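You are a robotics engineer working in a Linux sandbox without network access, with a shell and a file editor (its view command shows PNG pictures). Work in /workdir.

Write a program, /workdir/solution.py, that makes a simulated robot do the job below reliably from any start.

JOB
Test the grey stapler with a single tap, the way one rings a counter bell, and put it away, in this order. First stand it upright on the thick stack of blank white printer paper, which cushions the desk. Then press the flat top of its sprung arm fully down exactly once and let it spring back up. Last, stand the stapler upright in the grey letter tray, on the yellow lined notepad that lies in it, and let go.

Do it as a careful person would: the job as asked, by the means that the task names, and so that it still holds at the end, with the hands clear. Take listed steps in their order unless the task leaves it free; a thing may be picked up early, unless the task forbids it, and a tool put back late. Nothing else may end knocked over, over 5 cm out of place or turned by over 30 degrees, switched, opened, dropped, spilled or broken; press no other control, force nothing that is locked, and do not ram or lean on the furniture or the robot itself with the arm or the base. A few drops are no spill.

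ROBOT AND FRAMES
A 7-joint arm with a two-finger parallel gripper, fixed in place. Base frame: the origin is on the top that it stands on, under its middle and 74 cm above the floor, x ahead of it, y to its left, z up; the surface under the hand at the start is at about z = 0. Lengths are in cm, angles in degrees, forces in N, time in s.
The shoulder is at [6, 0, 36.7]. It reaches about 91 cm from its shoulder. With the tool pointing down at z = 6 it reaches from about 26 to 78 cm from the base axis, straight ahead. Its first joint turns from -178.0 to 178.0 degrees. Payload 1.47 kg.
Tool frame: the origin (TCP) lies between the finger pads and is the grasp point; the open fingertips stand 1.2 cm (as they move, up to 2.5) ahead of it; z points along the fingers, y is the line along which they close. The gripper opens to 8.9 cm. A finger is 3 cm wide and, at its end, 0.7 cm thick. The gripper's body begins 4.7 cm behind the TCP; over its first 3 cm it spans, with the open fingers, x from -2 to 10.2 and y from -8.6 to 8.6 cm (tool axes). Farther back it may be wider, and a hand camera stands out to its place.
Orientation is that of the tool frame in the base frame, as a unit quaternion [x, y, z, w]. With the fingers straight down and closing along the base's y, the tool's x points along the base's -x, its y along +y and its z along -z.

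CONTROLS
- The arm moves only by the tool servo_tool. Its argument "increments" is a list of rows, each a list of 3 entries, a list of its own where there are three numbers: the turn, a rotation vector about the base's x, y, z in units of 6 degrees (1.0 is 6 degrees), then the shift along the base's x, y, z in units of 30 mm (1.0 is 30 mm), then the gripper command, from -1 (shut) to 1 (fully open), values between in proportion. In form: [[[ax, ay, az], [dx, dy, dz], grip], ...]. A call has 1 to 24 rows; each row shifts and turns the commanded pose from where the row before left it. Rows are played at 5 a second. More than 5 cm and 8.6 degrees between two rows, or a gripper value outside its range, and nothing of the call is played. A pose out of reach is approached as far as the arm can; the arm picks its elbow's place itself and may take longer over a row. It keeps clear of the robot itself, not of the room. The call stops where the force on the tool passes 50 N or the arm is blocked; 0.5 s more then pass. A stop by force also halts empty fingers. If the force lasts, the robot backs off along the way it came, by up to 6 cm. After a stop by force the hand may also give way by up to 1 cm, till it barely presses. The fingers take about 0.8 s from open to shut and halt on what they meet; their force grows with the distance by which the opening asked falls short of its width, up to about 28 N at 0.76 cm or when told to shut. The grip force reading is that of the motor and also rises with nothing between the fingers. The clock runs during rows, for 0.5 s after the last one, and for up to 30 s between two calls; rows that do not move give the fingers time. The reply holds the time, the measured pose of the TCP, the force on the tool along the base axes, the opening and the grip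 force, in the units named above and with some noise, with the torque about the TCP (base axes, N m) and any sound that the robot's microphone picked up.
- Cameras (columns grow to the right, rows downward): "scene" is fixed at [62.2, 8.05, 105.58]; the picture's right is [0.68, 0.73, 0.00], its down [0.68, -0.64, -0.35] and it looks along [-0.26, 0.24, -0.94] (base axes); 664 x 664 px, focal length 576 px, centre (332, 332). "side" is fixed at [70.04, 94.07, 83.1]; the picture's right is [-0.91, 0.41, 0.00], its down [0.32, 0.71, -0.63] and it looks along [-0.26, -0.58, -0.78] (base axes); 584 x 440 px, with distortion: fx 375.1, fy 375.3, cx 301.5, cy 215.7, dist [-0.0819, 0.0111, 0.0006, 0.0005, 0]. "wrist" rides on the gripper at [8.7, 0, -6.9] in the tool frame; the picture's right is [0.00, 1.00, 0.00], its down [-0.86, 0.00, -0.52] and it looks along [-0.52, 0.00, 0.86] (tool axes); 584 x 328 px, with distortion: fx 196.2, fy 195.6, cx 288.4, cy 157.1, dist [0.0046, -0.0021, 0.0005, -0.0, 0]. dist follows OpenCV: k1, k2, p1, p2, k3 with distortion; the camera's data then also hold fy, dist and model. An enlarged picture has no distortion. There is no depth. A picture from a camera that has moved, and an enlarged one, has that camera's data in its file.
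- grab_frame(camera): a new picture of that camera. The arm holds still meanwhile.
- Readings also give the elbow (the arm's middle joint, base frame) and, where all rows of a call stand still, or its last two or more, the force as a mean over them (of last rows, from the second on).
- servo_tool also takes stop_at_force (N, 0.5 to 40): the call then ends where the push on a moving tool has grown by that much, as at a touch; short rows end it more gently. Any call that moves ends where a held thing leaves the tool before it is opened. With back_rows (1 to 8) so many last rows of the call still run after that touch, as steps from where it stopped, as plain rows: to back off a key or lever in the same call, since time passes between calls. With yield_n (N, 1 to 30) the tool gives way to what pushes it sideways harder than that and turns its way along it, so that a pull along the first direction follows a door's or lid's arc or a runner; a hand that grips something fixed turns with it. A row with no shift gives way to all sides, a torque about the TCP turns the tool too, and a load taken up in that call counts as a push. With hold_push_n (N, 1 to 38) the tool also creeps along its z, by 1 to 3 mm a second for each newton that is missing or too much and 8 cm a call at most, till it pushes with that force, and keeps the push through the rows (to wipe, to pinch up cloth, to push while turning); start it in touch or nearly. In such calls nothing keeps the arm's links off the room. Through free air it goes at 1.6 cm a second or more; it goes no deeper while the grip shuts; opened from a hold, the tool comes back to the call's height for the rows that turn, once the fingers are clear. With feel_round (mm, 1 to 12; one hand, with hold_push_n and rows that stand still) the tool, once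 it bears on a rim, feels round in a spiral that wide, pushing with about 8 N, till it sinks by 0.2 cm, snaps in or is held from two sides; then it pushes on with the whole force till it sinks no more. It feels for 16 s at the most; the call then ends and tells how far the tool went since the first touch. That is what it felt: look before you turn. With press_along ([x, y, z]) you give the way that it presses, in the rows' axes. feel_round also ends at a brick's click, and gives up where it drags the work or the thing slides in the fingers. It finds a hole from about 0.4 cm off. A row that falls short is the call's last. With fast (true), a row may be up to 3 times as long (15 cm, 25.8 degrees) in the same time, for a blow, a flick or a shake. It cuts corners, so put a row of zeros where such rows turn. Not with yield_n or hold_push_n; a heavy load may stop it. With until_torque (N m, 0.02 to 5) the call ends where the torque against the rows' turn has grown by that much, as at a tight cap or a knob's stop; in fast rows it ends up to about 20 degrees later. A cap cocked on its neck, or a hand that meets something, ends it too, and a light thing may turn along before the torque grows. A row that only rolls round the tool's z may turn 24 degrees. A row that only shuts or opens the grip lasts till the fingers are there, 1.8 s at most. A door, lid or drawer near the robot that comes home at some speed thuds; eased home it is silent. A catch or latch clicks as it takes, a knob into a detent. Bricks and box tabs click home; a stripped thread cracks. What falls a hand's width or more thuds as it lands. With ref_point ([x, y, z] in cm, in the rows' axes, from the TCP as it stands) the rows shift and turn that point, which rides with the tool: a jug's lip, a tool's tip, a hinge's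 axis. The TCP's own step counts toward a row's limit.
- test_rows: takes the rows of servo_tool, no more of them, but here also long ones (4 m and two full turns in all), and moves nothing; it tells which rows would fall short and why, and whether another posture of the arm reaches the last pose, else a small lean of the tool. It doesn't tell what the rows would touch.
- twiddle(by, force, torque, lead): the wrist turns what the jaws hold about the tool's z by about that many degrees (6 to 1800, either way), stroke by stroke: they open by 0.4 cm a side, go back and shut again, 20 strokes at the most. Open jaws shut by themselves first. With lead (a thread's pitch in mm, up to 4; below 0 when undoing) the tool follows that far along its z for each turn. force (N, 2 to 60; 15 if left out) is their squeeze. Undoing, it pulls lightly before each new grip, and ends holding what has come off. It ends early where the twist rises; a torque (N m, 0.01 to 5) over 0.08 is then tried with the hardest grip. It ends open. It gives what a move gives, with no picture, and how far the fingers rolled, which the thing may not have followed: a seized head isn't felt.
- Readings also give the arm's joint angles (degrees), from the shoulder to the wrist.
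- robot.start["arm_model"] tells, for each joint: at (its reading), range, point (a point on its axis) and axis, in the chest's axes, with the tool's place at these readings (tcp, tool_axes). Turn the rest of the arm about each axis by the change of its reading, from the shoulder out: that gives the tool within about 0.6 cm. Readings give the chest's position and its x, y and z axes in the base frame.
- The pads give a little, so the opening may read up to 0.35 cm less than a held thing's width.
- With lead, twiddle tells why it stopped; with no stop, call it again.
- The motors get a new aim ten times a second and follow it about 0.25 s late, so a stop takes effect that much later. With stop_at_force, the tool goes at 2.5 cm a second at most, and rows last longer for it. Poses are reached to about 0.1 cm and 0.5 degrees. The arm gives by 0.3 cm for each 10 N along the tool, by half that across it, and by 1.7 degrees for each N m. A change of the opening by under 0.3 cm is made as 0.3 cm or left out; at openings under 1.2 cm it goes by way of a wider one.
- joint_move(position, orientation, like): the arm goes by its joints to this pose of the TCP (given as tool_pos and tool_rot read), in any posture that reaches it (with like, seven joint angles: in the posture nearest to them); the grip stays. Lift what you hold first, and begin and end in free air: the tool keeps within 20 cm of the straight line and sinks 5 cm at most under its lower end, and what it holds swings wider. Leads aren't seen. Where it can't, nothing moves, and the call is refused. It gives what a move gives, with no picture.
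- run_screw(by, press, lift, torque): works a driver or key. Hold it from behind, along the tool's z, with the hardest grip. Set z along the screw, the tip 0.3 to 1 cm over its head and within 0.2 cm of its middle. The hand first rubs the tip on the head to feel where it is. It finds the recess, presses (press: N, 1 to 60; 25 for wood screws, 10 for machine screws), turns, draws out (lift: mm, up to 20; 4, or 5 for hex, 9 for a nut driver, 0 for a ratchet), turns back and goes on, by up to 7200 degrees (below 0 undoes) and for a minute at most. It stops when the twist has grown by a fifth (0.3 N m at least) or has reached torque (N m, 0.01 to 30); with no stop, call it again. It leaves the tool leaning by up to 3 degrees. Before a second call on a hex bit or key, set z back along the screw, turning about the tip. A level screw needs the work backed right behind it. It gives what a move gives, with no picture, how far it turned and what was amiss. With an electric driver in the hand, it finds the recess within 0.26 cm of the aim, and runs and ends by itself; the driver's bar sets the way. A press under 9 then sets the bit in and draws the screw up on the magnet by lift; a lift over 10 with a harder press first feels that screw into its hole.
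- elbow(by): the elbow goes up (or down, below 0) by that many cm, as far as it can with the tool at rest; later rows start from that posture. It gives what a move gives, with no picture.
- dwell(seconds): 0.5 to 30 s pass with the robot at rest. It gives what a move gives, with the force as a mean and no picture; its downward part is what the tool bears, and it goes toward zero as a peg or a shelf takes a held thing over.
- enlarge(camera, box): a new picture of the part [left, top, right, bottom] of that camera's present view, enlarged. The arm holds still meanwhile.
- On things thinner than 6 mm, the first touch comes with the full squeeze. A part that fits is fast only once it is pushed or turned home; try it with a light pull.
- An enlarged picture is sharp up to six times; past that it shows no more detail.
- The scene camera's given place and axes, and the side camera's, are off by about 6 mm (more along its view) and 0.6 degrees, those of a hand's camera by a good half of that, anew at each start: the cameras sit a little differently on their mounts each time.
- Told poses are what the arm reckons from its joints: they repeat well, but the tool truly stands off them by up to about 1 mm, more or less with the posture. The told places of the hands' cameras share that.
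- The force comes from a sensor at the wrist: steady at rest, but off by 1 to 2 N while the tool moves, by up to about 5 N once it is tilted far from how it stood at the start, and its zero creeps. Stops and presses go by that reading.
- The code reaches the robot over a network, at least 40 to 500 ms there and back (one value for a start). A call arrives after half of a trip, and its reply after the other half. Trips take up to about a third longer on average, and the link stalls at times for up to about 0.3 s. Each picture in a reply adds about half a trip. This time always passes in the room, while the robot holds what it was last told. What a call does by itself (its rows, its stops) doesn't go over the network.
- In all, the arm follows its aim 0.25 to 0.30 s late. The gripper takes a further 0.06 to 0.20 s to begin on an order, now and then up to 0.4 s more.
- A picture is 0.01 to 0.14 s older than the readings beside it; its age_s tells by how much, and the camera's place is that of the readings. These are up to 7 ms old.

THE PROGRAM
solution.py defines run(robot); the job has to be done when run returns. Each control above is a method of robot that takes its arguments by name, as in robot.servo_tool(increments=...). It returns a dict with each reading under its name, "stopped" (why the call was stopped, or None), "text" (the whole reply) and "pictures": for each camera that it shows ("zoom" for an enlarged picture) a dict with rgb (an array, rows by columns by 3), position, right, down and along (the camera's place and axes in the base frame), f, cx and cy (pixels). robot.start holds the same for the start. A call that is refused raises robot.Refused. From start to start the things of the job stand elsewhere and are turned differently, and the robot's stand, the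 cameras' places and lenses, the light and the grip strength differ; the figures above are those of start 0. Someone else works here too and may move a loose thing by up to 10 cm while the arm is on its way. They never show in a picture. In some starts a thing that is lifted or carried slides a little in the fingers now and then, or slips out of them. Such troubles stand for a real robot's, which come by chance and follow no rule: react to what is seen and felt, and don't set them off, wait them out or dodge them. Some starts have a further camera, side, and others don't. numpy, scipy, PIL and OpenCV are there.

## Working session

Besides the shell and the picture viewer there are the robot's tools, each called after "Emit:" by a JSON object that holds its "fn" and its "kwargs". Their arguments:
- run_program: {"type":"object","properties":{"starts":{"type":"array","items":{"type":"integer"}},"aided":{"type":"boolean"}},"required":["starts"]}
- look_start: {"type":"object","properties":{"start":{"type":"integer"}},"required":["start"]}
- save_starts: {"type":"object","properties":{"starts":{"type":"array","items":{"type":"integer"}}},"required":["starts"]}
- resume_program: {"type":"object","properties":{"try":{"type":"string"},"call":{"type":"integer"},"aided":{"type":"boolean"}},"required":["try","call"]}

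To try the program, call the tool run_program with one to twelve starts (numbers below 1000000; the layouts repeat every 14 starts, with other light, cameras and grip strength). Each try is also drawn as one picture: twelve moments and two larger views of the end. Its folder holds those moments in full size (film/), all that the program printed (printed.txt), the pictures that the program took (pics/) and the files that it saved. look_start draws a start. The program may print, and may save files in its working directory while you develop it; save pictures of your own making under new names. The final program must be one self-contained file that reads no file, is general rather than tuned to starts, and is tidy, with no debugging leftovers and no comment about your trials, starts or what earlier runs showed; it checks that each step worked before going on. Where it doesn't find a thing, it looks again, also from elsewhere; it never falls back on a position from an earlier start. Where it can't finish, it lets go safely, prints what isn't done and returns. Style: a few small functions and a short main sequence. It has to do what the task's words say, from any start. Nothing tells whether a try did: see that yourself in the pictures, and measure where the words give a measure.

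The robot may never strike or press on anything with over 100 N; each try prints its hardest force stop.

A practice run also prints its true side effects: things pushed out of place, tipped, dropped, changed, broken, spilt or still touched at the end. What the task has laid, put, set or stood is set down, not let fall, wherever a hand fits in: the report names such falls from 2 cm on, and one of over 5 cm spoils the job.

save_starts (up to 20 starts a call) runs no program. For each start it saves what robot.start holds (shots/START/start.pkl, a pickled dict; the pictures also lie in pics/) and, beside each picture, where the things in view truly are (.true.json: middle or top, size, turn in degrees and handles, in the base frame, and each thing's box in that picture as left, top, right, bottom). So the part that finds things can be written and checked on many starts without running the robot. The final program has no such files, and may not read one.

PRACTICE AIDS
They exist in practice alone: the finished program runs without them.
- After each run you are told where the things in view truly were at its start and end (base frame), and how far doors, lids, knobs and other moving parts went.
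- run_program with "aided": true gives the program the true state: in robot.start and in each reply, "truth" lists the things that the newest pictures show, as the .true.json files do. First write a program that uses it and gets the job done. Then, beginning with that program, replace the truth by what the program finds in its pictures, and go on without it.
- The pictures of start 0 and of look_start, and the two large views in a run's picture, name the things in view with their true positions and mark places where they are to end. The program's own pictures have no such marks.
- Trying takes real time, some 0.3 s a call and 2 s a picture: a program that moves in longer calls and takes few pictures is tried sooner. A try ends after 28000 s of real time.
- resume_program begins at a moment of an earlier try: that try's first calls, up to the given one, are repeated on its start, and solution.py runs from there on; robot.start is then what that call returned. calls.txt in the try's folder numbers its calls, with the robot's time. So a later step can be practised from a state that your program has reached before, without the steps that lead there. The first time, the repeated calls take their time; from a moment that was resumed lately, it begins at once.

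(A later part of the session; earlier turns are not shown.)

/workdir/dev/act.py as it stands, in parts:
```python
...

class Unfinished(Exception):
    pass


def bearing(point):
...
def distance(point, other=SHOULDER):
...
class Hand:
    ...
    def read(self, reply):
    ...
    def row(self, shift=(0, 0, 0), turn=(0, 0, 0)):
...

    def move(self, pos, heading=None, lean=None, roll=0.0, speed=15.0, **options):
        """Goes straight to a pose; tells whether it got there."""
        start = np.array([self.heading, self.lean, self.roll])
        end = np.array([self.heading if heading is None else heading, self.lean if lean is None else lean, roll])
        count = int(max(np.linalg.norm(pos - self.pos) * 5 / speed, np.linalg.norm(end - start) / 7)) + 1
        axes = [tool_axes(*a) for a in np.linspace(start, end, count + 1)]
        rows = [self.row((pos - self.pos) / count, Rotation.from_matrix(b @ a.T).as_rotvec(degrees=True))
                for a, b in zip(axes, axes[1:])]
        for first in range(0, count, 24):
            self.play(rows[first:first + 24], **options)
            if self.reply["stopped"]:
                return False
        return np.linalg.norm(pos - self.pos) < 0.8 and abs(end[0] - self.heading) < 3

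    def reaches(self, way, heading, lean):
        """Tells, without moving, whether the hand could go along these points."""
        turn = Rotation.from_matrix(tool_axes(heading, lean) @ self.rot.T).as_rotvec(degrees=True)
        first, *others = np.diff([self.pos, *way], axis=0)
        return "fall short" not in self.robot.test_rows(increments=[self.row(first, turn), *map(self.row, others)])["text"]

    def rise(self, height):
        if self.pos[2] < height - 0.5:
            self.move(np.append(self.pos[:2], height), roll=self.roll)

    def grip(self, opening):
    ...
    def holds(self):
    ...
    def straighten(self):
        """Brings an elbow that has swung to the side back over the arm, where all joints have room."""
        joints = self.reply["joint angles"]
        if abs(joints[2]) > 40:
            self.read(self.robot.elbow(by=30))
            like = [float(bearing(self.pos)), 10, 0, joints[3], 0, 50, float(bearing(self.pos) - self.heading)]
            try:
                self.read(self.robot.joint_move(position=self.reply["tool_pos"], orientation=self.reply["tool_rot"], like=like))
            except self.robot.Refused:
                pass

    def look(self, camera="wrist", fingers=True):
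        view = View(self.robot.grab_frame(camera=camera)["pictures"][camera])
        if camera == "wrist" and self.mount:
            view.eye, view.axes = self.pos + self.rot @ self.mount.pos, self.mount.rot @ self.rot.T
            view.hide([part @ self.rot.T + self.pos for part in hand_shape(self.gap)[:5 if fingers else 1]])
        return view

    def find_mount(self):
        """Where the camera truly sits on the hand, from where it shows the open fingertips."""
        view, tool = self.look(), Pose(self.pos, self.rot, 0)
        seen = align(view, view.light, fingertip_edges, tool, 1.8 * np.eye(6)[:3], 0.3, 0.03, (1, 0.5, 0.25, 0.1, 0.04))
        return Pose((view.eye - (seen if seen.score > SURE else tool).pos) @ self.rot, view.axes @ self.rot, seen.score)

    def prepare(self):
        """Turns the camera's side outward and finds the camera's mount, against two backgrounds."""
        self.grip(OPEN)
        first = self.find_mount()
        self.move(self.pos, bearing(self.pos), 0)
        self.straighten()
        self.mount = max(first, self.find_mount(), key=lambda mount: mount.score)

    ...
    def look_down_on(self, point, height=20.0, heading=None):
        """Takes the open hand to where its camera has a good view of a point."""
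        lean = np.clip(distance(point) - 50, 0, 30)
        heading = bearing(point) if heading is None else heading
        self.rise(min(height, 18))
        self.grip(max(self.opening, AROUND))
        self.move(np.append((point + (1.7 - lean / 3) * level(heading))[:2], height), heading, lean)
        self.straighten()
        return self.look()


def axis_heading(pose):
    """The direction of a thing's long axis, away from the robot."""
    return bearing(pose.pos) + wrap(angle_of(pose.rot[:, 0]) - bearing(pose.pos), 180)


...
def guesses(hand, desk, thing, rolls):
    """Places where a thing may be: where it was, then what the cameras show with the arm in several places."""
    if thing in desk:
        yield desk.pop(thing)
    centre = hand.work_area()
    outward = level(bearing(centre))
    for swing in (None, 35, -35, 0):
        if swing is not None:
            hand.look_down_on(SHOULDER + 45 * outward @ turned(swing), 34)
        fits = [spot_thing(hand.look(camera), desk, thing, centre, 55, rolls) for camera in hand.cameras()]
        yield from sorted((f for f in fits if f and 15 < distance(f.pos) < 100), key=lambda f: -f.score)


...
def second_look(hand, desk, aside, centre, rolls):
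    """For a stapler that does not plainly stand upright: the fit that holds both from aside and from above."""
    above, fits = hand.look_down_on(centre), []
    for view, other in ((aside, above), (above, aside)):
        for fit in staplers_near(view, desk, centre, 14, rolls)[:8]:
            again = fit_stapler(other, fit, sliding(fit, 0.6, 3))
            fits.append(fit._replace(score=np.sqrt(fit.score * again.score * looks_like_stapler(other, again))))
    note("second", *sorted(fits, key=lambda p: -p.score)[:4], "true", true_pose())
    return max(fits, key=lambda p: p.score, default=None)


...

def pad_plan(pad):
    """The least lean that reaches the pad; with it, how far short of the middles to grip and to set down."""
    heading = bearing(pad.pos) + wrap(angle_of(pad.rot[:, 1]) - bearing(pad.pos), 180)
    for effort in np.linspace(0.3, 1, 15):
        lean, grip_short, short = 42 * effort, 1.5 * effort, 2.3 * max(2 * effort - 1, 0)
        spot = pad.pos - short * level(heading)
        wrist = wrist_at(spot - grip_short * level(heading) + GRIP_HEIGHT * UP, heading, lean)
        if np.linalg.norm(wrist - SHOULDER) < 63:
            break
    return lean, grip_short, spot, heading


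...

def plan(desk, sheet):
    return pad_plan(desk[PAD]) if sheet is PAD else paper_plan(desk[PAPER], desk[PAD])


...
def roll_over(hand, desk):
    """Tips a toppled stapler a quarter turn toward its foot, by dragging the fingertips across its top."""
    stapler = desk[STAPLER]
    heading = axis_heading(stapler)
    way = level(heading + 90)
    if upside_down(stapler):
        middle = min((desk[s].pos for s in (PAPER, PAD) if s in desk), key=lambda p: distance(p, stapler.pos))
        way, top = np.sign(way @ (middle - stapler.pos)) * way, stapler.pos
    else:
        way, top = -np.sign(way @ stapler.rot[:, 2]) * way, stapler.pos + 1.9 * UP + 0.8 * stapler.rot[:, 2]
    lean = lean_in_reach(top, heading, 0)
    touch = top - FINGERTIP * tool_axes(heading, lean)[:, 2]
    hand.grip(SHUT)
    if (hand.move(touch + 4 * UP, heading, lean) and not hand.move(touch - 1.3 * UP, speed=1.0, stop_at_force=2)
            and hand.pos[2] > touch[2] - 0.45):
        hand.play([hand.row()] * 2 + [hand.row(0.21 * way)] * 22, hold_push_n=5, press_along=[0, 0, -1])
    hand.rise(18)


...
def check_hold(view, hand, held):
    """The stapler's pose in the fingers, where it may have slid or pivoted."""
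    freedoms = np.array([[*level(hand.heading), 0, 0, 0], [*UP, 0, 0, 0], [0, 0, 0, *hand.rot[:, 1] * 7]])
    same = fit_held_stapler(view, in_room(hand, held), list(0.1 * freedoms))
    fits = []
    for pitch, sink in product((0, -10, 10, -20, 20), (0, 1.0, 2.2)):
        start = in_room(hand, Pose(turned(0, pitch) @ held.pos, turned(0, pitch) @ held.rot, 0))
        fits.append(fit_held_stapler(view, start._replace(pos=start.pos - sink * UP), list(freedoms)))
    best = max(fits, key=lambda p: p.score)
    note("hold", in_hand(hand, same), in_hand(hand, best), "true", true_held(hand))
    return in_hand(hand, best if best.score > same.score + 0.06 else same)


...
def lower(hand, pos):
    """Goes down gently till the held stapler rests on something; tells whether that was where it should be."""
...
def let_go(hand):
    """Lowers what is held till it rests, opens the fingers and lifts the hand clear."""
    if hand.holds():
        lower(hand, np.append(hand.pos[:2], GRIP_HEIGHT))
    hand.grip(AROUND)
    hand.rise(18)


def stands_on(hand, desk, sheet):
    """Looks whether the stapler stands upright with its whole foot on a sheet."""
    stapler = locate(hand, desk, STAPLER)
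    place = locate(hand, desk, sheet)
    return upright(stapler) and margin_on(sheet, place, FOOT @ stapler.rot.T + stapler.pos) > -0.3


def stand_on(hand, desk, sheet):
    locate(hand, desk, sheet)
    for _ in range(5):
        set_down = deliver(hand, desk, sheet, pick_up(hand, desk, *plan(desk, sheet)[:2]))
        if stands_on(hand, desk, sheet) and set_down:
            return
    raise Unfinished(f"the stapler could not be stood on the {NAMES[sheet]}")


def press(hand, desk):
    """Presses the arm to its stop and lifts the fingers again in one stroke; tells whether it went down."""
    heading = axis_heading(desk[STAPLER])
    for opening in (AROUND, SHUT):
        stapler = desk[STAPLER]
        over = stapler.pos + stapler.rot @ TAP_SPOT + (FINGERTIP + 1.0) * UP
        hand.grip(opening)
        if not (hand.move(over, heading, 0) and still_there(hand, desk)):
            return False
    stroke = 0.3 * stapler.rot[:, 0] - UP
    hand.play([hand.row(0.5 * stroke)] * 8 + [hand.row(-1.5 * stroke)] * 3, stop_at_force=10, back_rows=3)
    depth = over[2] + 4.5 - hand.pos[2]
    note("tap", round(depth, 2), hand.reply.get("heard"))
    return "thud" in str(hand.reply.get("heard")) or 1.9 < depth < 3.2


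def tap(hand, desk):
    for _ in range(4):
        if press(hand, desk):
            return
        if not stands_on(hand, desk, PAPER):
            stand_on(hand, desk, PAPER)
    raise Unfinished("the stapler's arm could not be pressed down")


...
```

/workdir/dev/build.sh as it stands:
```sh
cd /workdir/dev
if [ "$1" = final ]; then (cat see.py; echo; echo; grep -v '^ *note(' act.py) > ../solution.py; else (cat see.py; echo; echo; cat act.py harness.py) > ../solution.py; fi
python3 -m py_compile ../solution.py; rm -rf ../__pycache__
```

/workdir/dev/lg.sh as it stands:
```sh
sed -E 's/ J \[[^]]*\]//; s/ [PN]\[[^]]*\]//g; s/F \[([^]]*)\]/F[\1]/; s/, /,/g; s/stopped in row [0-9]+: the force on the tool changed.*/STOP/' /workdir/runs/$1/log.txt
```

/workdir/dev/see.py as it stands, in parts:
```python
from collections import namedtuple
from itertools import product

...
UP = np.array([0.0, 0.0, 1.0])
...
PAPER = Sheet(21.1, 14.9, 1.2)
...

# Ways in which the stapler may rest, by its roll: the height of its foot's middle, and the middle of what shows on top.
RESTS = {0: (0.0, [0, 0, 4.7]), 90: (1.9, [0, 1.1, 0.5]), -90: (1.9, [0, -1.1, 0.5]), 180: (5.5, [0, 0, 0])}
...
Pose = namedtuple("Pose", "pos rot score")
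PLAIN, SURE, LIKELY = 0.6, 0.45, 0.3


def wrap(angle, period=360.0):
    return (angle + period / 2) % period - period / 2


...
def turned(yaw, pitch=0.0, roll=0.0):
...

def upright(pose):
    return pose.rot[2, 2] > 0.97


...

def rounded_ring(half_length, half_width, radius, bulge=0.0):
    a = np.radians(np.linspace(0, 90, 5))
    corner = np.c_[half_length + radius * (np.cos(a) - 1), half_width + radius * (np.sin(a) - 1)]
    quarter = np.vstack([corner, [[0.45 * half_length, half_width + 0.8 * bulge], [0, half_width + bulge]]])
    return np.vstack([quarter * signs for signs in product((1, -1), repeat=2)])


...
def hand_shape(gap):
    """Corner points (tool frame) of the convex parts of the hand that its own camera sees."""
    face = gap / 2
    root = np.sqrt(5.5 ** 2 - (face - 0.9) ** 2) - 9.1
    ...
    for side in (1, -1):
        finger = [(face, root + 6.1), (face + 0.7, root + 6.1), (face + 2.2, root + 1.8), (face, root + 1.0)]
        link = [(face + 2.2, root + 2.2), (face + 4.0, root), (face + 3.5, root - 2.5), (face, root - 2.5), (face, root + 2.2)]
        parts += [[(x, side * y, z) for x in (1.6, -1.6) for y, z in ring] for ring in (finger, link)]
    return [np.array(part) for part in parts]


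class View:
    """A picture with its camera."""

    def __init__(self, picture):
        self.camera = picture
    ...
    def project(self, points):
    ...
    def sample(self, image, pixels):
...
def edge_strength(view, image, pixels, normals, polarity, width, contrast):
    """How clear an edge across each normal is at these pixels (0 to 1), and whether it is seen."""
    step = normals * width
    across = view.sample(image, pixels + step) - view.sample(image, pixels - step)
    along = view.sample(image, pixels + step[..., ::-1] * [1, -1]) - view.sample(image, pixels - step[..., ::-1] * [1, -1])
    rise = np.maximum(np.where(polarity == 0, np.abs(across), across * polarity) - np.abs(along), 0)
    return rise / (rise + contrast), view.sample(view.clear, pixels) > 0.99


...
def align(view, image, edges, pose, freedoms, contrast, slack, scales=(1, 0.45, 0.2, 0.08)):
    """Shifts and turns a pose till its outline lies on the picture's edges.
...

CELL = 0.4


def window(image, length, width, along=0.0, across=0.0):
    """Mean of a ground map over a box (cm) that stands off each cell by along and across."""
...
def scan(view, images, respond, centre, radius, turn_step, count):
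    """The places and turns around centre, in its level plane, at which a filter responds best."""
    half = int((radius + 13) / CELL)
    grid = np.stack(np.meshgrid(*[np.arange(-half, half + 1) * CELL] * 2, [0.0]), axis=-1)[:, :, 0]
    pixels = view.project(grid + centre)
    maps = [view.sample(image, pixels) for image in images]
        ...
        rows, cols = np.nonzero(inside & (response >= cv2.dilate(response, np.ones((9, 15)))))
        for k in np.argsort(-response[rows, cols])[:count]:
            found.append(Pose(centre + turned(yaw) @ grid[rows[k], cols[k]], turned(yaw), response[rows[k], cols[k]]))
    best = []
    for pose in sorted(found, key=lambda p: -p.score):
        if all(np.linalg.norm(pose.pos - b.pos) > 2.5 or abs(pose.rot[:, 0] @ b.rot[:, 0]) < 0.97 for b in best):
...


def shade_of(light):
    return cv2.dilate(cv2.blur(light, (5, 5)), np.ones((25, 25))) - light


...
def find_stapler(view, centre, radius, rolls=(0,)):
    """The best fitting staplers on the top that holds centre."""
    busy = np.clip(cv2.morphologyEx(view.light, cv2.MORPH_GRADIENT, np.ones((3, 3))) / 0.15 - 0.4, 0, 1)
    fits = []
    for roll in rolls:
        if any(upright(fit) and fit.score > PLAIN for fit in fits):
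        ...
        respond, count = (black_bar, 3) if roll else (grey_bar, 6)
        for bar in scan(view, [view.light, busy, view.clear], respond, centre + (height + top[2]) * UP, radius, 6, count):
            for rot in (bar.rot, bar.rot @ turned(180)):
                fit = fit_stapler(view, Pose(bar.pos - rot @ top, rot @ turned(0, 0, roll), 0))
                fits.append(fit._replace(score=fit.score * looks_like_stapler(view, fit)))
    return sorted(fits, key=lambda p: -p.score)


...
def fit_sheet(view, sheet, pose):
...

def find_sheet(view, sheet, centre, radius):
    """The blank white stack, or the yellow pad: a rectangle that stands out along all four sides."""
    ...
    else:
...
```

```bash
cd /workdir/dev; for s in 86 91; do echo == $s; sh lg.sh 032_start$s | grep -E 'FORCED|deliver>(put_back|let_go|carry|lower|grip)|# tap' | cut -c1-150; done
```

```text
== 86
28 deliver>carry>move 30.7 [43.4,43.1,14.3] h-27 l0 r0 F[0.2,-0.2,-2.4] g 3.51 S[43.5,43.0,11.7] y-27 t0 arm -0.0  
  # === FORCED
30 deliver>let_go>lower>move 36.4 [43.4,43.0,9.5] h-27 l-0 r-0 F[0.3,0.0,-1.9] g 3.51 S[43.5,42.9,6.8] y-27 t1 arm -0.0  
31 deliver>let_go>lower>move 41.8 [43.4,43.1,4.7] h-27 l-0 r-0 F[0.0,-0.4,-2.2] g 3.51 S[43.5,43.0,2.0] y-27 t1 arm -0.0  
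32 deliver>let_go>lower>move 43.3 [43.5,43.1,4.3] h-27 l0 r-0 F[0.6,-0.8,-0.5] g 3.51 S[43.6,43.0,1.7] y-27 t1 arm 0.0 STOP
33 deliver>let_go>grip 44.5 [43.4,43.1,4.3] h-27 l0 r-0 F[0.3,-0.3,0.2] g 5.97 S[43.6,43.0,1.6] y-27 t0 arm -0.0  
34 deliver>let_go>rise>move 46.2 [43.4,43.1,18.0] h-27 l0 r-0 F[0.1,-0.4,0.1] g 5.97 S[43.6,43.0,1.6] y-27 t0 arm -0.0  
48 deliver>carry>move 64.5 [43.6,42.9,14.4] h-28 l0 r-0 F[0.1,0.0,-2.1] g 3.51 S[43.6,42.9,11.9] y-27 t1 arm -0.0  
50 deliver>carry>move 67.8 [36.9,22.0,9.2] h42 l0 r0 F[-0.2,-0.2,-2.6] g 3.51 S[36.9,22.0,6.5] y43 t0 arm -0.0  
52 deliver>lower>move 72.8 [37.0,22.0,5.4] h42 l0 r0 F[0.1,0.1,-2.0] g 3.51 S[37.0,22.0,2.8] y43 t0 arm -0.0 STOP
53 deliver>grip 74.0 [37.0,22.0,5.4] h42 l0 r0 F[0.1,-0.1,0.0] g 5.97 S[37.0,22.0,2.8] y43 t0 arm -0.0  
  # tap 2.25 thud
78 deliver>carry>move 105.9 [36.7,21.5,9.1] h42 l15 r0 F[0.4,-0.4,-2.8] g 3.51 S[37.0,21.8,6.4] y42 t0 arm -0.0  
80 deliver>carry>move 108.3 [47.3,33.4,9.2] h44 l15 r-0 F[0.4,0.1,-2.9] g 3.51 S[47.5,33.7,6.1] y45 t3 arm -0.0  
  # === FORCED
82 deliver>put_back>carry>move 111.0 [36.9,21.6,9.3] h43 l15 r-0 F[0.4,-0.1,-2.4] g 3.51 S[37.1,21.9,6.3] y43 t3 arm -0.0  
83 deliver>let_go>lower>move 115.1 [36.9,21.5,6.2] h43 l15 r-0 F[-0.4,-0.4,-2.2] g 3.51 S[37.1,21.8,3.1] y43 t3 arm -0.0 STOP
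84 deliver>let_go>lower>move 116.1 [36.9,21.6,6.2] h43 l15 r-0 F[-0.1,-0.4,-1.9] g 3.51 S[37.1,21.8,3.1] y43 t3 arm -0.0 STOP
85 deliver>let_go>grip 117.3 [36.9,21.6,6.2] h43 l15 r-0 F[0.1,-0.4,-0.2] g 5.97 S[37.1,21.8,2.8] y43 t0 arm -0.0  
86 deliver>let_go>rise>move 118.8 [36.8,21.6,17.9] h42 l15 r-0 F[0.1,-0.3,-0.3] g 5.97 S[37.1,21.8,2.8] y43 t0 arm -0.0  
100 deliver>carry>move 138.5 [36.8,21.4,9.1] h42 l15 r0 F[0.7,-1.5,-1.8] g 3.65 S[36.6,21.3,3.7] y42 t7 arm -0.0  
102 deliver>let_go>lower>move 139.5 [36.9,21.5,9.4] h42 l15 r0 F[1.4,-0.9,2.5] g 0.0 S[36.5,21.9,2.8] y43 t0 arm 2.5 STOP
103 deliver>let_go>grip 140.9 [36.8,21.4,9.2] h42 l15 r0 F[0.5,-0.2,1.3] g 6.0 S[35.9,22.6,3.0] y44 t8 arm 0.7  
104 deliver>let_go>rise>move 142.4 [36.8,21.4,18.0] h43 l15 r0 F[-0.3,-0.2,0.1] g 6.0 S[36.1,22.4,2.8] y44 t0 arm -0.0  
120 deliver>carry>move 163.6 [35.6,22.0,9.0] h43 l15 r0 F[0.2,-0.7,-2.5] g 3.51 S[36.0,22.4,6.4] y43 t1 arm -0.0  
122 deliver>carry>move 166.3 [46.7,33.9,9.1] h45 l15 r0 F[-0.2,-0.2,-2.2] g 3.51 S[47.1,34.3,6.5] y45 t0 arm -0.0  
124 deliver>carry>move 167.9 [46.7,33.8,14.3] h45 l15 r0 F[0.0,-0.1,-2.4] g 3.51 S[47.1,34.2,11.6] y45 t0 arm -0.0  
126 deliver>carry>move 171.2 [62.2,50.4,14.3] h48 l15 r-0 F[0.1,-0.5,-2.3] g 3.51 S[62.4,50.7,11.4] y48 t3 arm -0.0  
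128 deliver>carry>move 172.9 [62.1,50.2,9.3] h48 l19 r-0 F[0.3,-0.4,-2.4] g 3.51 S[62.5,50.8,6.5] y48 t1 arm -0.0  
130 deliver>lower>move 178.1 [62.2,50.3,5.7] h48 l18 r-0 F[0.4,0.0,-0.7] g 3.51 S[62.6,50.8,2.8] y48 t0 arm 0.6 STOP
131 deliver>grip 179.3 [62.2,50.3,5.6] h48 l18 r-0 F[0.0,-0.4,-0.2] g 5.97 S[62.6,50.8,2.8] y48 t0 arm -0.0  
== 91
28 deliver>carry>move 39.9 [51.4,8.9,9.1] h33 l0 r-0 F[-0.1,0.1,-2.1] g 3.52 S[51.4,8.8,6.4] y-146 t1 arm -0.0  
  # === FORCED
30 deliver>let_go>lower>move 46.2 [51.5,8.8,4.3] h33 l-0 r0 F[0.1,0.0,-2.1] g 3.52 S[51.5,8.8,1.6] y-146 t0 arm -0.0  
31 deliver>let_go>lower>move 47.5 [51.5,8.8,4.3] h33 l-0 r0 F[-0.2,-0.2,-1.2] g 3.52 S[51.5,8.8,1.6] y-146 t0 arm -0.0 STOP
32 deliver>let_go>grip 49.0 [51.5,8.8,4.3] h33 l-0 r0 F[0.4,-0.1,0.1] g 5.97 S[51.5,8.8,1.6] y-146 t0 arm -0.0  
33 deliver>let_go>rise>move 50.9 [51.4,8.9,18.0] h34 l-0 r0 F[-0.4,0.6,0.2] g 5.97 S[51.5,8.8,1.6] y-146 t0 arm -0.0  
47 deliver>carry>move 71.4 [51.3,8.8,9.0] h34 l0 r-0 F[-0.3,-1.1,-2.1] g 3.49 S[51.5,8.8,6.5] y-146 t1 arm -0.0  
49 deliver>carry>move 74.7 [53.8,-6.8,9.1] h-2 l1 r-0 F[0.3,0.2,-2.4] g 3.49 S[54.0,-6.8,6.5] y178 t1 arm -0.0  
51 deliver>lower>move 80.3 [53.8,-6.7,5.4] h-2 l1 r-0 F[-0.4,0.1,-1.7] g 3.49 S[54.0,-6.8,2.9] y178 t1 arm -0.0 STOP
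52 deliver>grip 81.8 [53.8,-6.7,5.4] h-2 l1 r-0 F[0.1,0.0,0.1] g 5.97 S[54.0,-6.8,2.8] y178 t0 arm -0.0  
  # tap 2.41 thud
77 deliver>carry>move 119.8 [52.6,-6.6,8.8] h-1 l36 r-0 F[-0.3,-0.1,-2.4] g 3.52 S[54.0,-6.7,6.4] y179 t0 arm -0.0  
79 deliver>carry>move 123.1 [65.8,-5.4,9.3] h0 l36 r0 F[-0.7,-0.1,2.2] g 0.0 S[64.4,-5.5,2.8] y-178 t10 arm 2.3 stopped in row 7: the held thing left 
80 deliver>let_go>grip 125.0 [65.7,-5.4,9.3] h1 l36 r0 F[0.1,0.0,3.0] g 6.0 S[64.5,-6.6,3.5] y-179 t33 arm 1.8  
81 deliver>let_go>rise>move 126.5 [65.6,-5.4,17.9] h1 l36 r0 F[-0.3,-0.1,-0.2] g 6.0 S[64.2,-5.4,2.8] y-179 t0 arm -0.0  
95 deliver>carry>move 148.2 [62.8,-5.4,14.1] h1 l36 r-0 F[0.1,0.4,-2.6] g 3.52 S[64.1,-5.5,11.7] y-179 t0 arm -0.0  
97 deliver>carry>move 152.3 [87.1,-3.2,14.2] h3 l36 r0 F[0.2,0.1,-2.5] g 3.52 S[88.4,-3.2,11.8] y-178 t0 arm -0.0  
99 deliver>lower>move 158.7 [87.1,-3.2,9.4] h3 l36 r0 F[0.2,0.1,-2.1] g 3.52 S[88.5,-3.2,7.0] y-178 t0 arm -0.0  
100 deliver>lower>move 164.1 [87.1,-3.2,5.2] h3 l36 r0 F[-0.1,0.4,-1.7] g 3.52 S[88.5,-3.2,2.8] y-178 t0 arm -0.0 STOP
101 deliver>grip 165.6 [87.1,-3.2,5.2] h3 l36 r0 F[-0.1,0.3,-0.1] g 5.97 S[88.5,-3.1,2.8] y-177 t0 arm -0.0  
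```

```bash
cd /workdir/dev; cp act.py act_v4.py; cp see.py see_v4.py; python3 - <<'E'
def sub(s, a, b, n=1):
    assert s.count(a) >= 1, a
    return s.replace(a, b) if n == 0 else s.replace(a, b, n)
s=open('act.py').read()
s=sub(s,'''    """Lowers what is held till it rests, opens the fingers and lifts the hand clear."""
    if hand.holds():
        lower(hand, np.append(hand.pos[:2], GRIP_HEIGHT))
    hand.grip(AROUND)
    hand.rise(18)
''','''    """Lowers what is held till it rests and frees it. Empty fingers rise first, since they may stand on it."""
    if hand.holds():
        lower(hand, np.append(hand.pos[:2], GRIP_HEIGHT))
    if hand.gap > 1.0:
        hand.grip(AROUND)
    hand.rise(CLEAR)
''')
s=sub(s,s[:s.index("class Unfinished")],'''# ---------- Moving the hand ----------

OPEN, AROUND, SHUT = 8.9, 6.0, 0.0    # finger openings
FINGERTIP = 2.6                       # of shut fingers, ahead of the TCP
CLEAR = 18.0                          # height of the TCP at which the hand passes over all that is on the desk
GRIP_HEIGHT = 4.2                     # of the grasp point over the stapler's foot
LOW, HIGH = 4.7, 10.0                 # carrying heights of the foot, for the paper and for the tray's wall
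TAP_SPOT = np.array([4.0, 0.0, 5.6])  # the flat top of the arm, in the stapler's axes


''')
s=sub(s,'''class Unfinished(Exception):
    pass
''','''class Unfinished(Exception):
    """The job cannot be brought to its end."""
''')
s=sub(s,"hand.rise(18)","hand.rise(CLEAR)",0)
s=sub(s,"self.rise(min(height, 18))","self.rise(CLEAR)")
s=sub(s,"def move(self, pos, heading=None, lean=None, roll=0.0, speed=15.0, **options):","def move(self, pos, heading=None, lean=None, speed=15.0, **options):")
s=sub(s,"self.lean if lean is None else lean, roll])","self.lean if lean is None else lean, 0])")
s=sub(s,"self.move(np.append(self.pos[:2], height), roll=self.roll)","self.move(np.append(self.pos[:2], height))")
s=sub(s,'''        return "fall short" not in self.robot.test_rows(increments=[self.row(first, turn), *map(self.row, others)])["text"]
''','''        reply = self.robot.test_rows(increments=[self.row(first, turn), *map(self.row, others)])
        return "fall short" not in reply["text"]
''')
s=sub(s,'''            like = [float(bearing(self.pos)), 10, 0, joints[3], 0, 50, float(bearing(self.pos) - self.heading)]
            try:
                self.read(self.robot.joint_move(position=self.reply["tool_pos"], orientation=self.reply["tool_rot"], like=like))
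            except self.robot.Refused:
                pass
''','''            like = [float(bearing(self.pos)), 10, 0, joints[3], 0, 50, float(bearing(self.pos) - self.heading)]
            with suppress(self.robot.Refused):
                self.read(self.robot.joint_move(position=self.reply["tool_pos"], orientation=self.reply["tool_rot"],
                                                like=like))
''')
s=sub(s,'''    def look(self, camera="wrist", fingers=True):
''','''    def look(self, camera="wrist", fingers=True):
        """A new picture; in the hand's own, its body and, if asked, its fingers are marked as unseen."""
''')
s=sub(s,'''        seen = align(view, view.light, fingertip_edges, tool, 1.8 * np.eye(6)[:3], 0.3, 0.03, (1, 0.5, 0.25, 0.1, 0.04))
        return Pose((view.eye - (seen if seen.score > SURE else tool).pos) @ self.rot, view.axes @ self.rot, seen.score)
''','''        shifts, scales = 1.8 * np.eye(6)[:3], (1, 0.5, 0.25, 0.1, 0.04)
        seen = align(view, view.light, fingertip_edges, tool, shifts, 0.3, 0.03, scales)
        origin = seen.pos if seen.score > SURE else tool.pos
        return Pose((view.eye - origin) @ self.rot, view.axes @ self.rot, seen.score)
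''')
s=sub(s,"def axis_heading(pose):","# ---------- Keeping track of the desk: a dict of the poses last seen ----------\n\ndef axis_heading(pose):")
s=sub(s,"def pad_plan(pad):","# ---------- Handling the stapler ----------\n\ndef pad_plan(pad):")
s=sub(s,"def stands_on(hand, desk, sheet):","# ---------- The job ----------\n\ndef stands_on(hand, desk, sheet):")
s=sub(s,'''    """The least lean that reaches the pad; with it, how far short of the middles to grip and to set down."""''','''    """The least lean that reaches the pad, with a grip and a spot that lie as little short of the middles."""''')
s=sub(s,'''def plan(desk, sheet):
''','''def plan(desk, sheet):
    """How to grip (lean, cm short of the stapler's middle) and where to set down (spot, heading)."""
''')
s=sub(s,'''def stand_on(hand, desk, sheet):
''','''def stand_on(hand, desk, sheet):
    """Stands the stapler on a sheet, and tries again till a look confirms it."""
''')
s=sub(s,'''def tap(hand, desk):
''','''def tap(hand, desk):
    """Taps the stapler on the paper; if it has been moved before the stroke, it is found or stood there again."""
''')
s=sub(s,'''    depth = over[2] + 4.5 - hand.pos[2]
''','''    depth = over[2] + 3 * 1.5 - hand.pos[2]
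''')
s=sub(s,'''    """Presses the arm to its stop and lifts the fingers again in one stroke; tells whether it went down."""''','''    """Presses the arm down and lifts the fingers in one stroke; tells whether its stop was heard or felt."""''')
open('act.py','w').write(s)

s=open('see.py').read()
s='''"""Stands the stapler on the paper stack, taps it once, and stands it on the notepad in the letter tray.

Things are found by fitting their outlines to the edges in the pictures. Lengths are in cm, angles in degrees.
"""
'''+s
s=sub(s,"from itertools import product","from contextlib import suppress\nfrom itertools import product")
s=sub(s,'''# Ways in which the stapler may rest, by its roll: the height of its foot's middle, and the middle of what shows on top.''','''# How the stapler may rest, by its roll: the height of its foot's middle, and the middle of what shows on top.''')
s=sub(s,'''PLAIN, SURE, LIKELY = 0.6, 0.45, 0.3
''','''PLAIN, SURE, LIKELY = 0.6, 0.45, 0.3  # grades of that score

CELL = 0.4  # of the ground maps in which things are searched
''')
s=sub(s,'''CELL = 0.4


def window''','''# ---------- Finding things in a picture ----------

def window''')
s=sub(s,"def wrap(angle","# ---------- Geometry and shapes ----------\n\ndef wrap(angle")
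s=sub(s,"class View:","# ---------- Fitting outlines ----------\n\nclass View:")
s=sub(s,'''def rounded_ring(half_length, half_width, radius, bulge=0.0):
''','''def rounded_ring(half_length, half_width, radius, bulge=0.0):
    """Points on a rectangle with round corners and bulging sides."""
''')
s=sub(s,'''        link = [(face + 2.2, root + 2.2), (face + 4.0, root), (face + 3.5, root - 2.5), (face, root - 2.5), (face, root + 2.2)]
''','''        link = [(face + y, root + z) for y, z in ((2.2, 2.2), (4.0, 0), (3.5, -2.5), (0, -2.5), (0, 2.2))]
''')
s=sub(s,'''        finger = [(face, root + 6.1), (face + 0.7, root + 6.1), (face + 2.2, root + 1.8), (face, root + 1.0)]
''','''        finger = [(face + y, root + z) for y, z in ((0, 6.1), (0.7, 6.1), (2.2, 1.8), (0, 1.0))]
''')
s=sub(s,'''    step = normals * width
    across = view.sample(image, pixels + step) - view.sample(image, pixels - step)
    along = view.sample(image, pixels + step[..., ::-1] * [1, -1]) - view.sample(image, pixels - step[..., ::-1] * [1, -1])
''','''    across, along = (view.sample(image, pixels + step) - view.sample(image, pixels - step)
                     for step in (normals * width, normals[..., ::-1] * [width, -width]))
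''')
s=sub(s,'''def shade_of(light):
''','''def shade_of(light):
    """How much darker each cell is than the brightest around it."""
''')
s=sub(s,'''        for bar in scan(view, [view.light, busy, view.clear], respond, centre + (height + top[2]) * UP, radius, 6, count):
''','''        for bar in scan(view, images, respond, centre + (height + top[2]) * UP, radius, 6, count):
''')
s=sub(s,'''/ 0.15 - 0.4, 0, 1)
    fits = []
''','''/ 0.15 - 0.4, 0, 1)
    images, fits = [view.light, busy, view.clear], []
''')
a=s.index("def find_sheet")
s=s[:a]+'''def flaws_of(view, sheet):
    """Where the picture is unlike the sheet's face: printed, dark or coloured for paper, not yellow for the pad."""
    if sheet is PAPER:
        printed = cv2.morphologyEx(view.light, cv2.MORPH_BLACKHAT, np.ones((7, 7))) > 0.13
        dark = view.light < np.percentile(view.light, 90) - 0.55
        flaws = 25 * (printed | dark | (view.yellow > np.median(view.yellow) + 0.25))
    else:
        flaws = 1.5 * (view.yellow < np.median(view.yellow[view.yellow < 0.35]) + 0.25)
    return cv2.blur(flaws * view.clear, (3, 3)).astype(np.float32)


def find_sheet(view, sheet, centre, radius):
    """The blank white stack, or the yellow pad: a rectangle that stands out along all four sides."""
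    def respond(image, flaws, clear):
        rise_x, rise_y = (np.tanh(cv2.Sobel(image, -1, *d) / 4 / contrast) * clear for d in ((1, 0), (0, 1)))
        sides = [-s * window(rise_y, sheet.length, CELL, 0, s * sheet.width / 2) for s in (1, -1)]
        sides += [-s * window(rise_x, CELL, sheet.width, s * sheet.length / 2, 0) for s in (1, -1)]
        return sum(sides) / 4 - window(flaws, sheet.length - 2, sheet.width - 2)

    image, contrast = (view.light, 0.04) if sheet is PAPER else (view.yellow, 0.15)
    flaws, fits = flaws_of(view, sheet), []
    face = level_grid(np.linspace(-1, 1, 80) * (sheet.length / 2 - 1), np.linspace(-1, 1, 60) * (sheet.width / 2 - 1))
    for pose in scan(view, [image, flaws, view.clear], respond, np.append(centre[:2], sheet.top), radius, 3, 3):
        pose = fit_sheet(view, sheet, pose)
        pixels = view.project(face @ pose.rot.T + pose.pos)
        flawed = view.sample(flaws, pixels) * view.sample(view.clear, pixels)
        fits.append(pose._replace(score=pose.score - flawed.mean()))
    return best_first(fits)
'''
s=sub(s,'''    grid = np.stack(np.meshgrid(*[np.arange(-half, half + 1) * CELL] * 2, [0.0]), axis=-1)[:, :, 0]
''','''    grid = level_grid(*[np.arange(-half, half + 1) * CELL] * 2)
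''')
s=sub(s,'''def upright(pose):''','''def level_grid(xs, ys):
    return np.stack(np.meshgrid(xs, ys, [0.0]), axis=-1)[:, :, 0]


def best_first(poses):
    return sorted(poses, key=lambda pose: -pose.score)


def upright(pose):''')
s=sub(s,"for pose in sorted(found, key=lambda p: -p.score):","for pose in best_first(found):")
s=sub(s,"return sorted(fits, key=lambda p: -p.score)","return best_first(fits)")
s=sub(s,'''        for k in np.argsort(-response[rows, cols])[:count]:
            found.append(Pose(centre + turned(yaw) @ grid[rows[k], cols[k]], turned(yaw), response[rows[k], cols[k]]))
''','''        top = np.argsort(-response[rows, cols])[:count]
        found += [Pose(centre + turned(yaw) @ grid[cell], turned(yaw), response[cell])
                  for cell in zip(rows[top], cols[top])]
''')
open('see.py','w').write(s)

s=open('act.py').read()
s=sub(s,"yield from sorted((f for f in fits if f and 15 < distance(f.pos) < 100), key=lambda f: -f.score)","yield from best_first(f for f in fits if f and 15 < distance(f.pos) < 100)")
s=sub(s,'''*sorted(fits, key=lambda p: -p.score)[:4]''','''*best_first(fits)[:4]''')
s=sub(s,"return max(fits, key=lambda p: p.score, default=None)","return best_first(fits)[0] if fits else None")
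s=sub(s,"best = max(fits, key=lambda p: p.score)","best = best_first(fits)[0]")
s=sub(s,"self.mount = max(first, self.find_mount(), key=lambda mount: mount.score)","self.mount = best_first([first, self.find_mount()])[0]")
open('act.py','w').write(s)
E
sh build.sh final; awk 'length>120{print FILENAME": "FNR": "length": "$0}' ../solution.py; wc -l ../solution.py; python3 -m pyflakes ../solution.py 2>&1 | head; grep -n 'note\|true_\|truth' ../solution.py
for c in "scene s" "scene p" "scene y"; do python3 ev1.py $c 60; done
```

```text
874 ../solution.py
python3.13: No module named pyflakes
1:"""Stands the stapler on the paper stack, taps it once, and stands it on the notepad in the letter tray.
22:NAMES = {STAPLER: "stapler", PAPER: "paper stack", PAD: "notepad"}
863:    to_do = ["standing the stapler on the paper stack", "tapping it", "standing it on the notepad"]
scene s good pct [0.56 0.68 0.71 0.76 0.83] bad pct [0.34 0.46 0.52] flipwins 10 t 0.4
err mean [-0.04  0.02 -0.02] std [0.81 0.95 0.63] max [2.  2.5 1.8]

scene p good pct [-1.    0.82  0.87  0.88  0.92] bad pct [0.3  0.42 0.55] flipwins 0 t 0.4
err mean [ 0.02 -0.03  0.07] std [0.78 0.89 0.5 ] max [1.6 2.3 1.1]
6:-1/0.28 10:-1/0.37 26:0.39/0.28 58:-1/0.3 59:-1/0.26
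scene y good pct [0.65 0.71 0.73 0.75 0.86] bad pct [-1.    0.06  0.57] flipwins 0 t 0.4
err mean [-0.08 -0.17 -0.15] std [0.87 0.99 0.48] max [1.9 2.  2.1]
```

```bash
cd /workdir; python3 - <<'E'
import ast,re
s=open('solution.py').read(); t=ast.parse(s)
names=[n.name for n in ast.walk(t) if isinstance(n,(ast.FunctionDef,ast.ClassDef))]
names+=[x.id for n in t.body if isinstance(n,ast.Assign) for tg in n.targets for x in ast.walk(tg) if isinstance(x,ast.Name)]
print([n for n in names if len(re.findall(r'\b'+n+r'\b',s))<2])
E
sed -n '/^def pad_plan/,$p' solution.py | sed -n '1,30p;150,240p'
```

```text
['run']
def pad_plan(pad):
    """The least lean that reaches the pad, with a grip and a spot that lie as little short of the middles."""
    heading = bearing(pad.pos) + wrap(angle_of(pad.rot[:, 1]) - bearing(pad.pos), 180)
    for effort in np.linspace(0.3, 1, 15):
        lean, grip_short, short = 42 * effort, 1.5 * effort, 2.3 * max(2 * effort - 1, 0)
        spot = pad.pos - short * level(heading)
        wrist = wrist_at(spot - grip_short * level(heading) + GRIP_HEIGHT * UP, heading, lean)
        if np.linalg.norm(wrist - SHOULDER) < 63:
            break
    return lean, grip_short, spot, heading


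def paper_plan(paper, pad):
    """The middle of the stack, with the stapler along it and turned a little toward the tray."""
    along = bearing(pad.pos) + wrap(angle_of(paper.rot[:, 0]) - bearing(pad.pos), 180)
    return 0.0, 0.0, paper.pos, along + np.clip(bearing(pad.pos) - along, -25, 25)


def plan(desk, sheet):
    """How to grip (lean, cm short of the stapler's middle) and where to set down (spot, heading)."""
    return pad_plan(desk[PAD]) if sheet is PAD else paper_plan(desk[PAPER], desk[PAD])


def in_room(hand, held):
    return Pose(hand.pos + hand.rot @ held.pos, hand.rot @ held.rot, held.score)


def in_hand(hand, pose):
    return Pose((pose.pos - hand.pos) @ hand.rot, hand.rot.T @ pose.rot, pose.score)

    """Takes a stapler that is no longer held safely back to the place it was lifted from."""
    for _ in range(3):
        if hand.holds() and distance(in_room(hand, held).pos, place.pos) > 3:
            carry(hand, desk, held, *tool_over(held, place.pos, axis_heading(place)))


def deliver(hand, desk, sheet, gripped):
    """Carries the stapler to a sheet and lets go; tells whether it was set down there.

    If it slides on the way, or sits in the fingers in an unknown way, it is put down for a new grip.
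    """
    held, origin = gripped, in_room(hand, gripped)
    for _ in range(9):
        carry(hand, desk, held, *tool_over(held, *plan(desk, sheet)[2:]))
        if not hand.holds():
            break
        view = hand.look(fingers=False)
        held = check_hold(view, hand, held)
        desk[STAPLER] = in_room(hand, held)
        if held.score < SURE:
            break
        pos, _, lean = tool_over(held, *plan(desk, sheet)[2:])
        if distance(pos, hand.pos) > 5 and np.linalg.norm(held.pos - gripped.pos) > 1.3:
            put_back(hand, desk, held, origin)
            break
        view.hide([part @ hand.rot.T + hand.pos for part in hand_shape(hand.gap)])
        if distance(pos, hand.pos) > 1.0 or abs(lean - hand.lean) > 3 or sheet_moved(view, desk, sheet):
            continue
        if lower(hand, pos):
            hand.grip(AROUND)
            return upright(desk[STAPLER])
    desk[STAPLER] = in_room(hand, held)
    let_go(hand)
    return False


def let_go(hand):
    """Lowers what is held till it rests and frees it. Empty fingers rise first, since they may stand on it."""
    if hand.holds():
        lower(hand, np.append(hand.pos[:2], GRIP_HEIGHT))
    if hand.gap > 1.0:
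        hand.grip(AROUND)
    hand.rise(CLEAR)


# ---------- The job ----------

def stands_on(hand, desk, sheet):
    """Looks whether the stapler stands upright with its whole foot on a sheet."""
    stapler = locate(hand, desk, STAPLER)
    place = locate(hand, desk, sheet)
    return upright(stapler) and margin_on(sheet, place, FOOT @ stapler.rot.T + stapler.pos) > -0.3


def stand_on(hand, desk, sheet):
    """Stands the stapler on a sheet, and tries again till a look confirms it."""
    locate(hand, desk, sheet)
    for _ in range(5):
        set_down = deliver(hand, desk, sheet, pick_up(hand, desk, *plan(desk, sheet)[:2]))
        if stands_on(hand, desk, sheet) and set_down:
            return
    raise Unfinished(f"the stapler could not be stood on the {NAMES[sheet]}")


def press(hand, desk):
    """Presses the arm down and lifts the fingers in one stroke; tells whether its stop was heard or felt."""
    heading = axis_heading(desk[STAPLER])
    for opening in (AROUND, SHUT):
        stapler = desk[STAPLER]
        over = stapler.pos + stapler.rot @ TAP_SPOT + (FINGERTIP + 1.0) * UP
        hand.grip(opening)
        if not (hand.move(over, heading, 0) and still_there(hand, desk)):
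            return False
    stroke = 0.3 * stapler.rot[:, 0] - UP
    hand.play([hand.row(0.5 * stroke)] * 8 + [hand.row(-1.5 * stroke)] * 3, stop_at_force=10, back_rows=3)
    depth = over[2] + 3 * 1.5 - hand.pos[2]
    return "thud" in str(hand.reply.get("heard")) or 1.9 < depth < 3.2


def tap(hand, desk):
    """Taps the stapler on the paper; if it has been moved before the stroke, it is found or stood there again."""
    for _ in range(4):
        if press(hand, desk):
            return
        if not stands_on(hand, desk, PAPER):
            stand_on(hand, desk, PAPER)
    raise Unfinished("the stapler's arm could not be pressed down")


def run(robot):
    hand, desk = Hand(robot), {}
```

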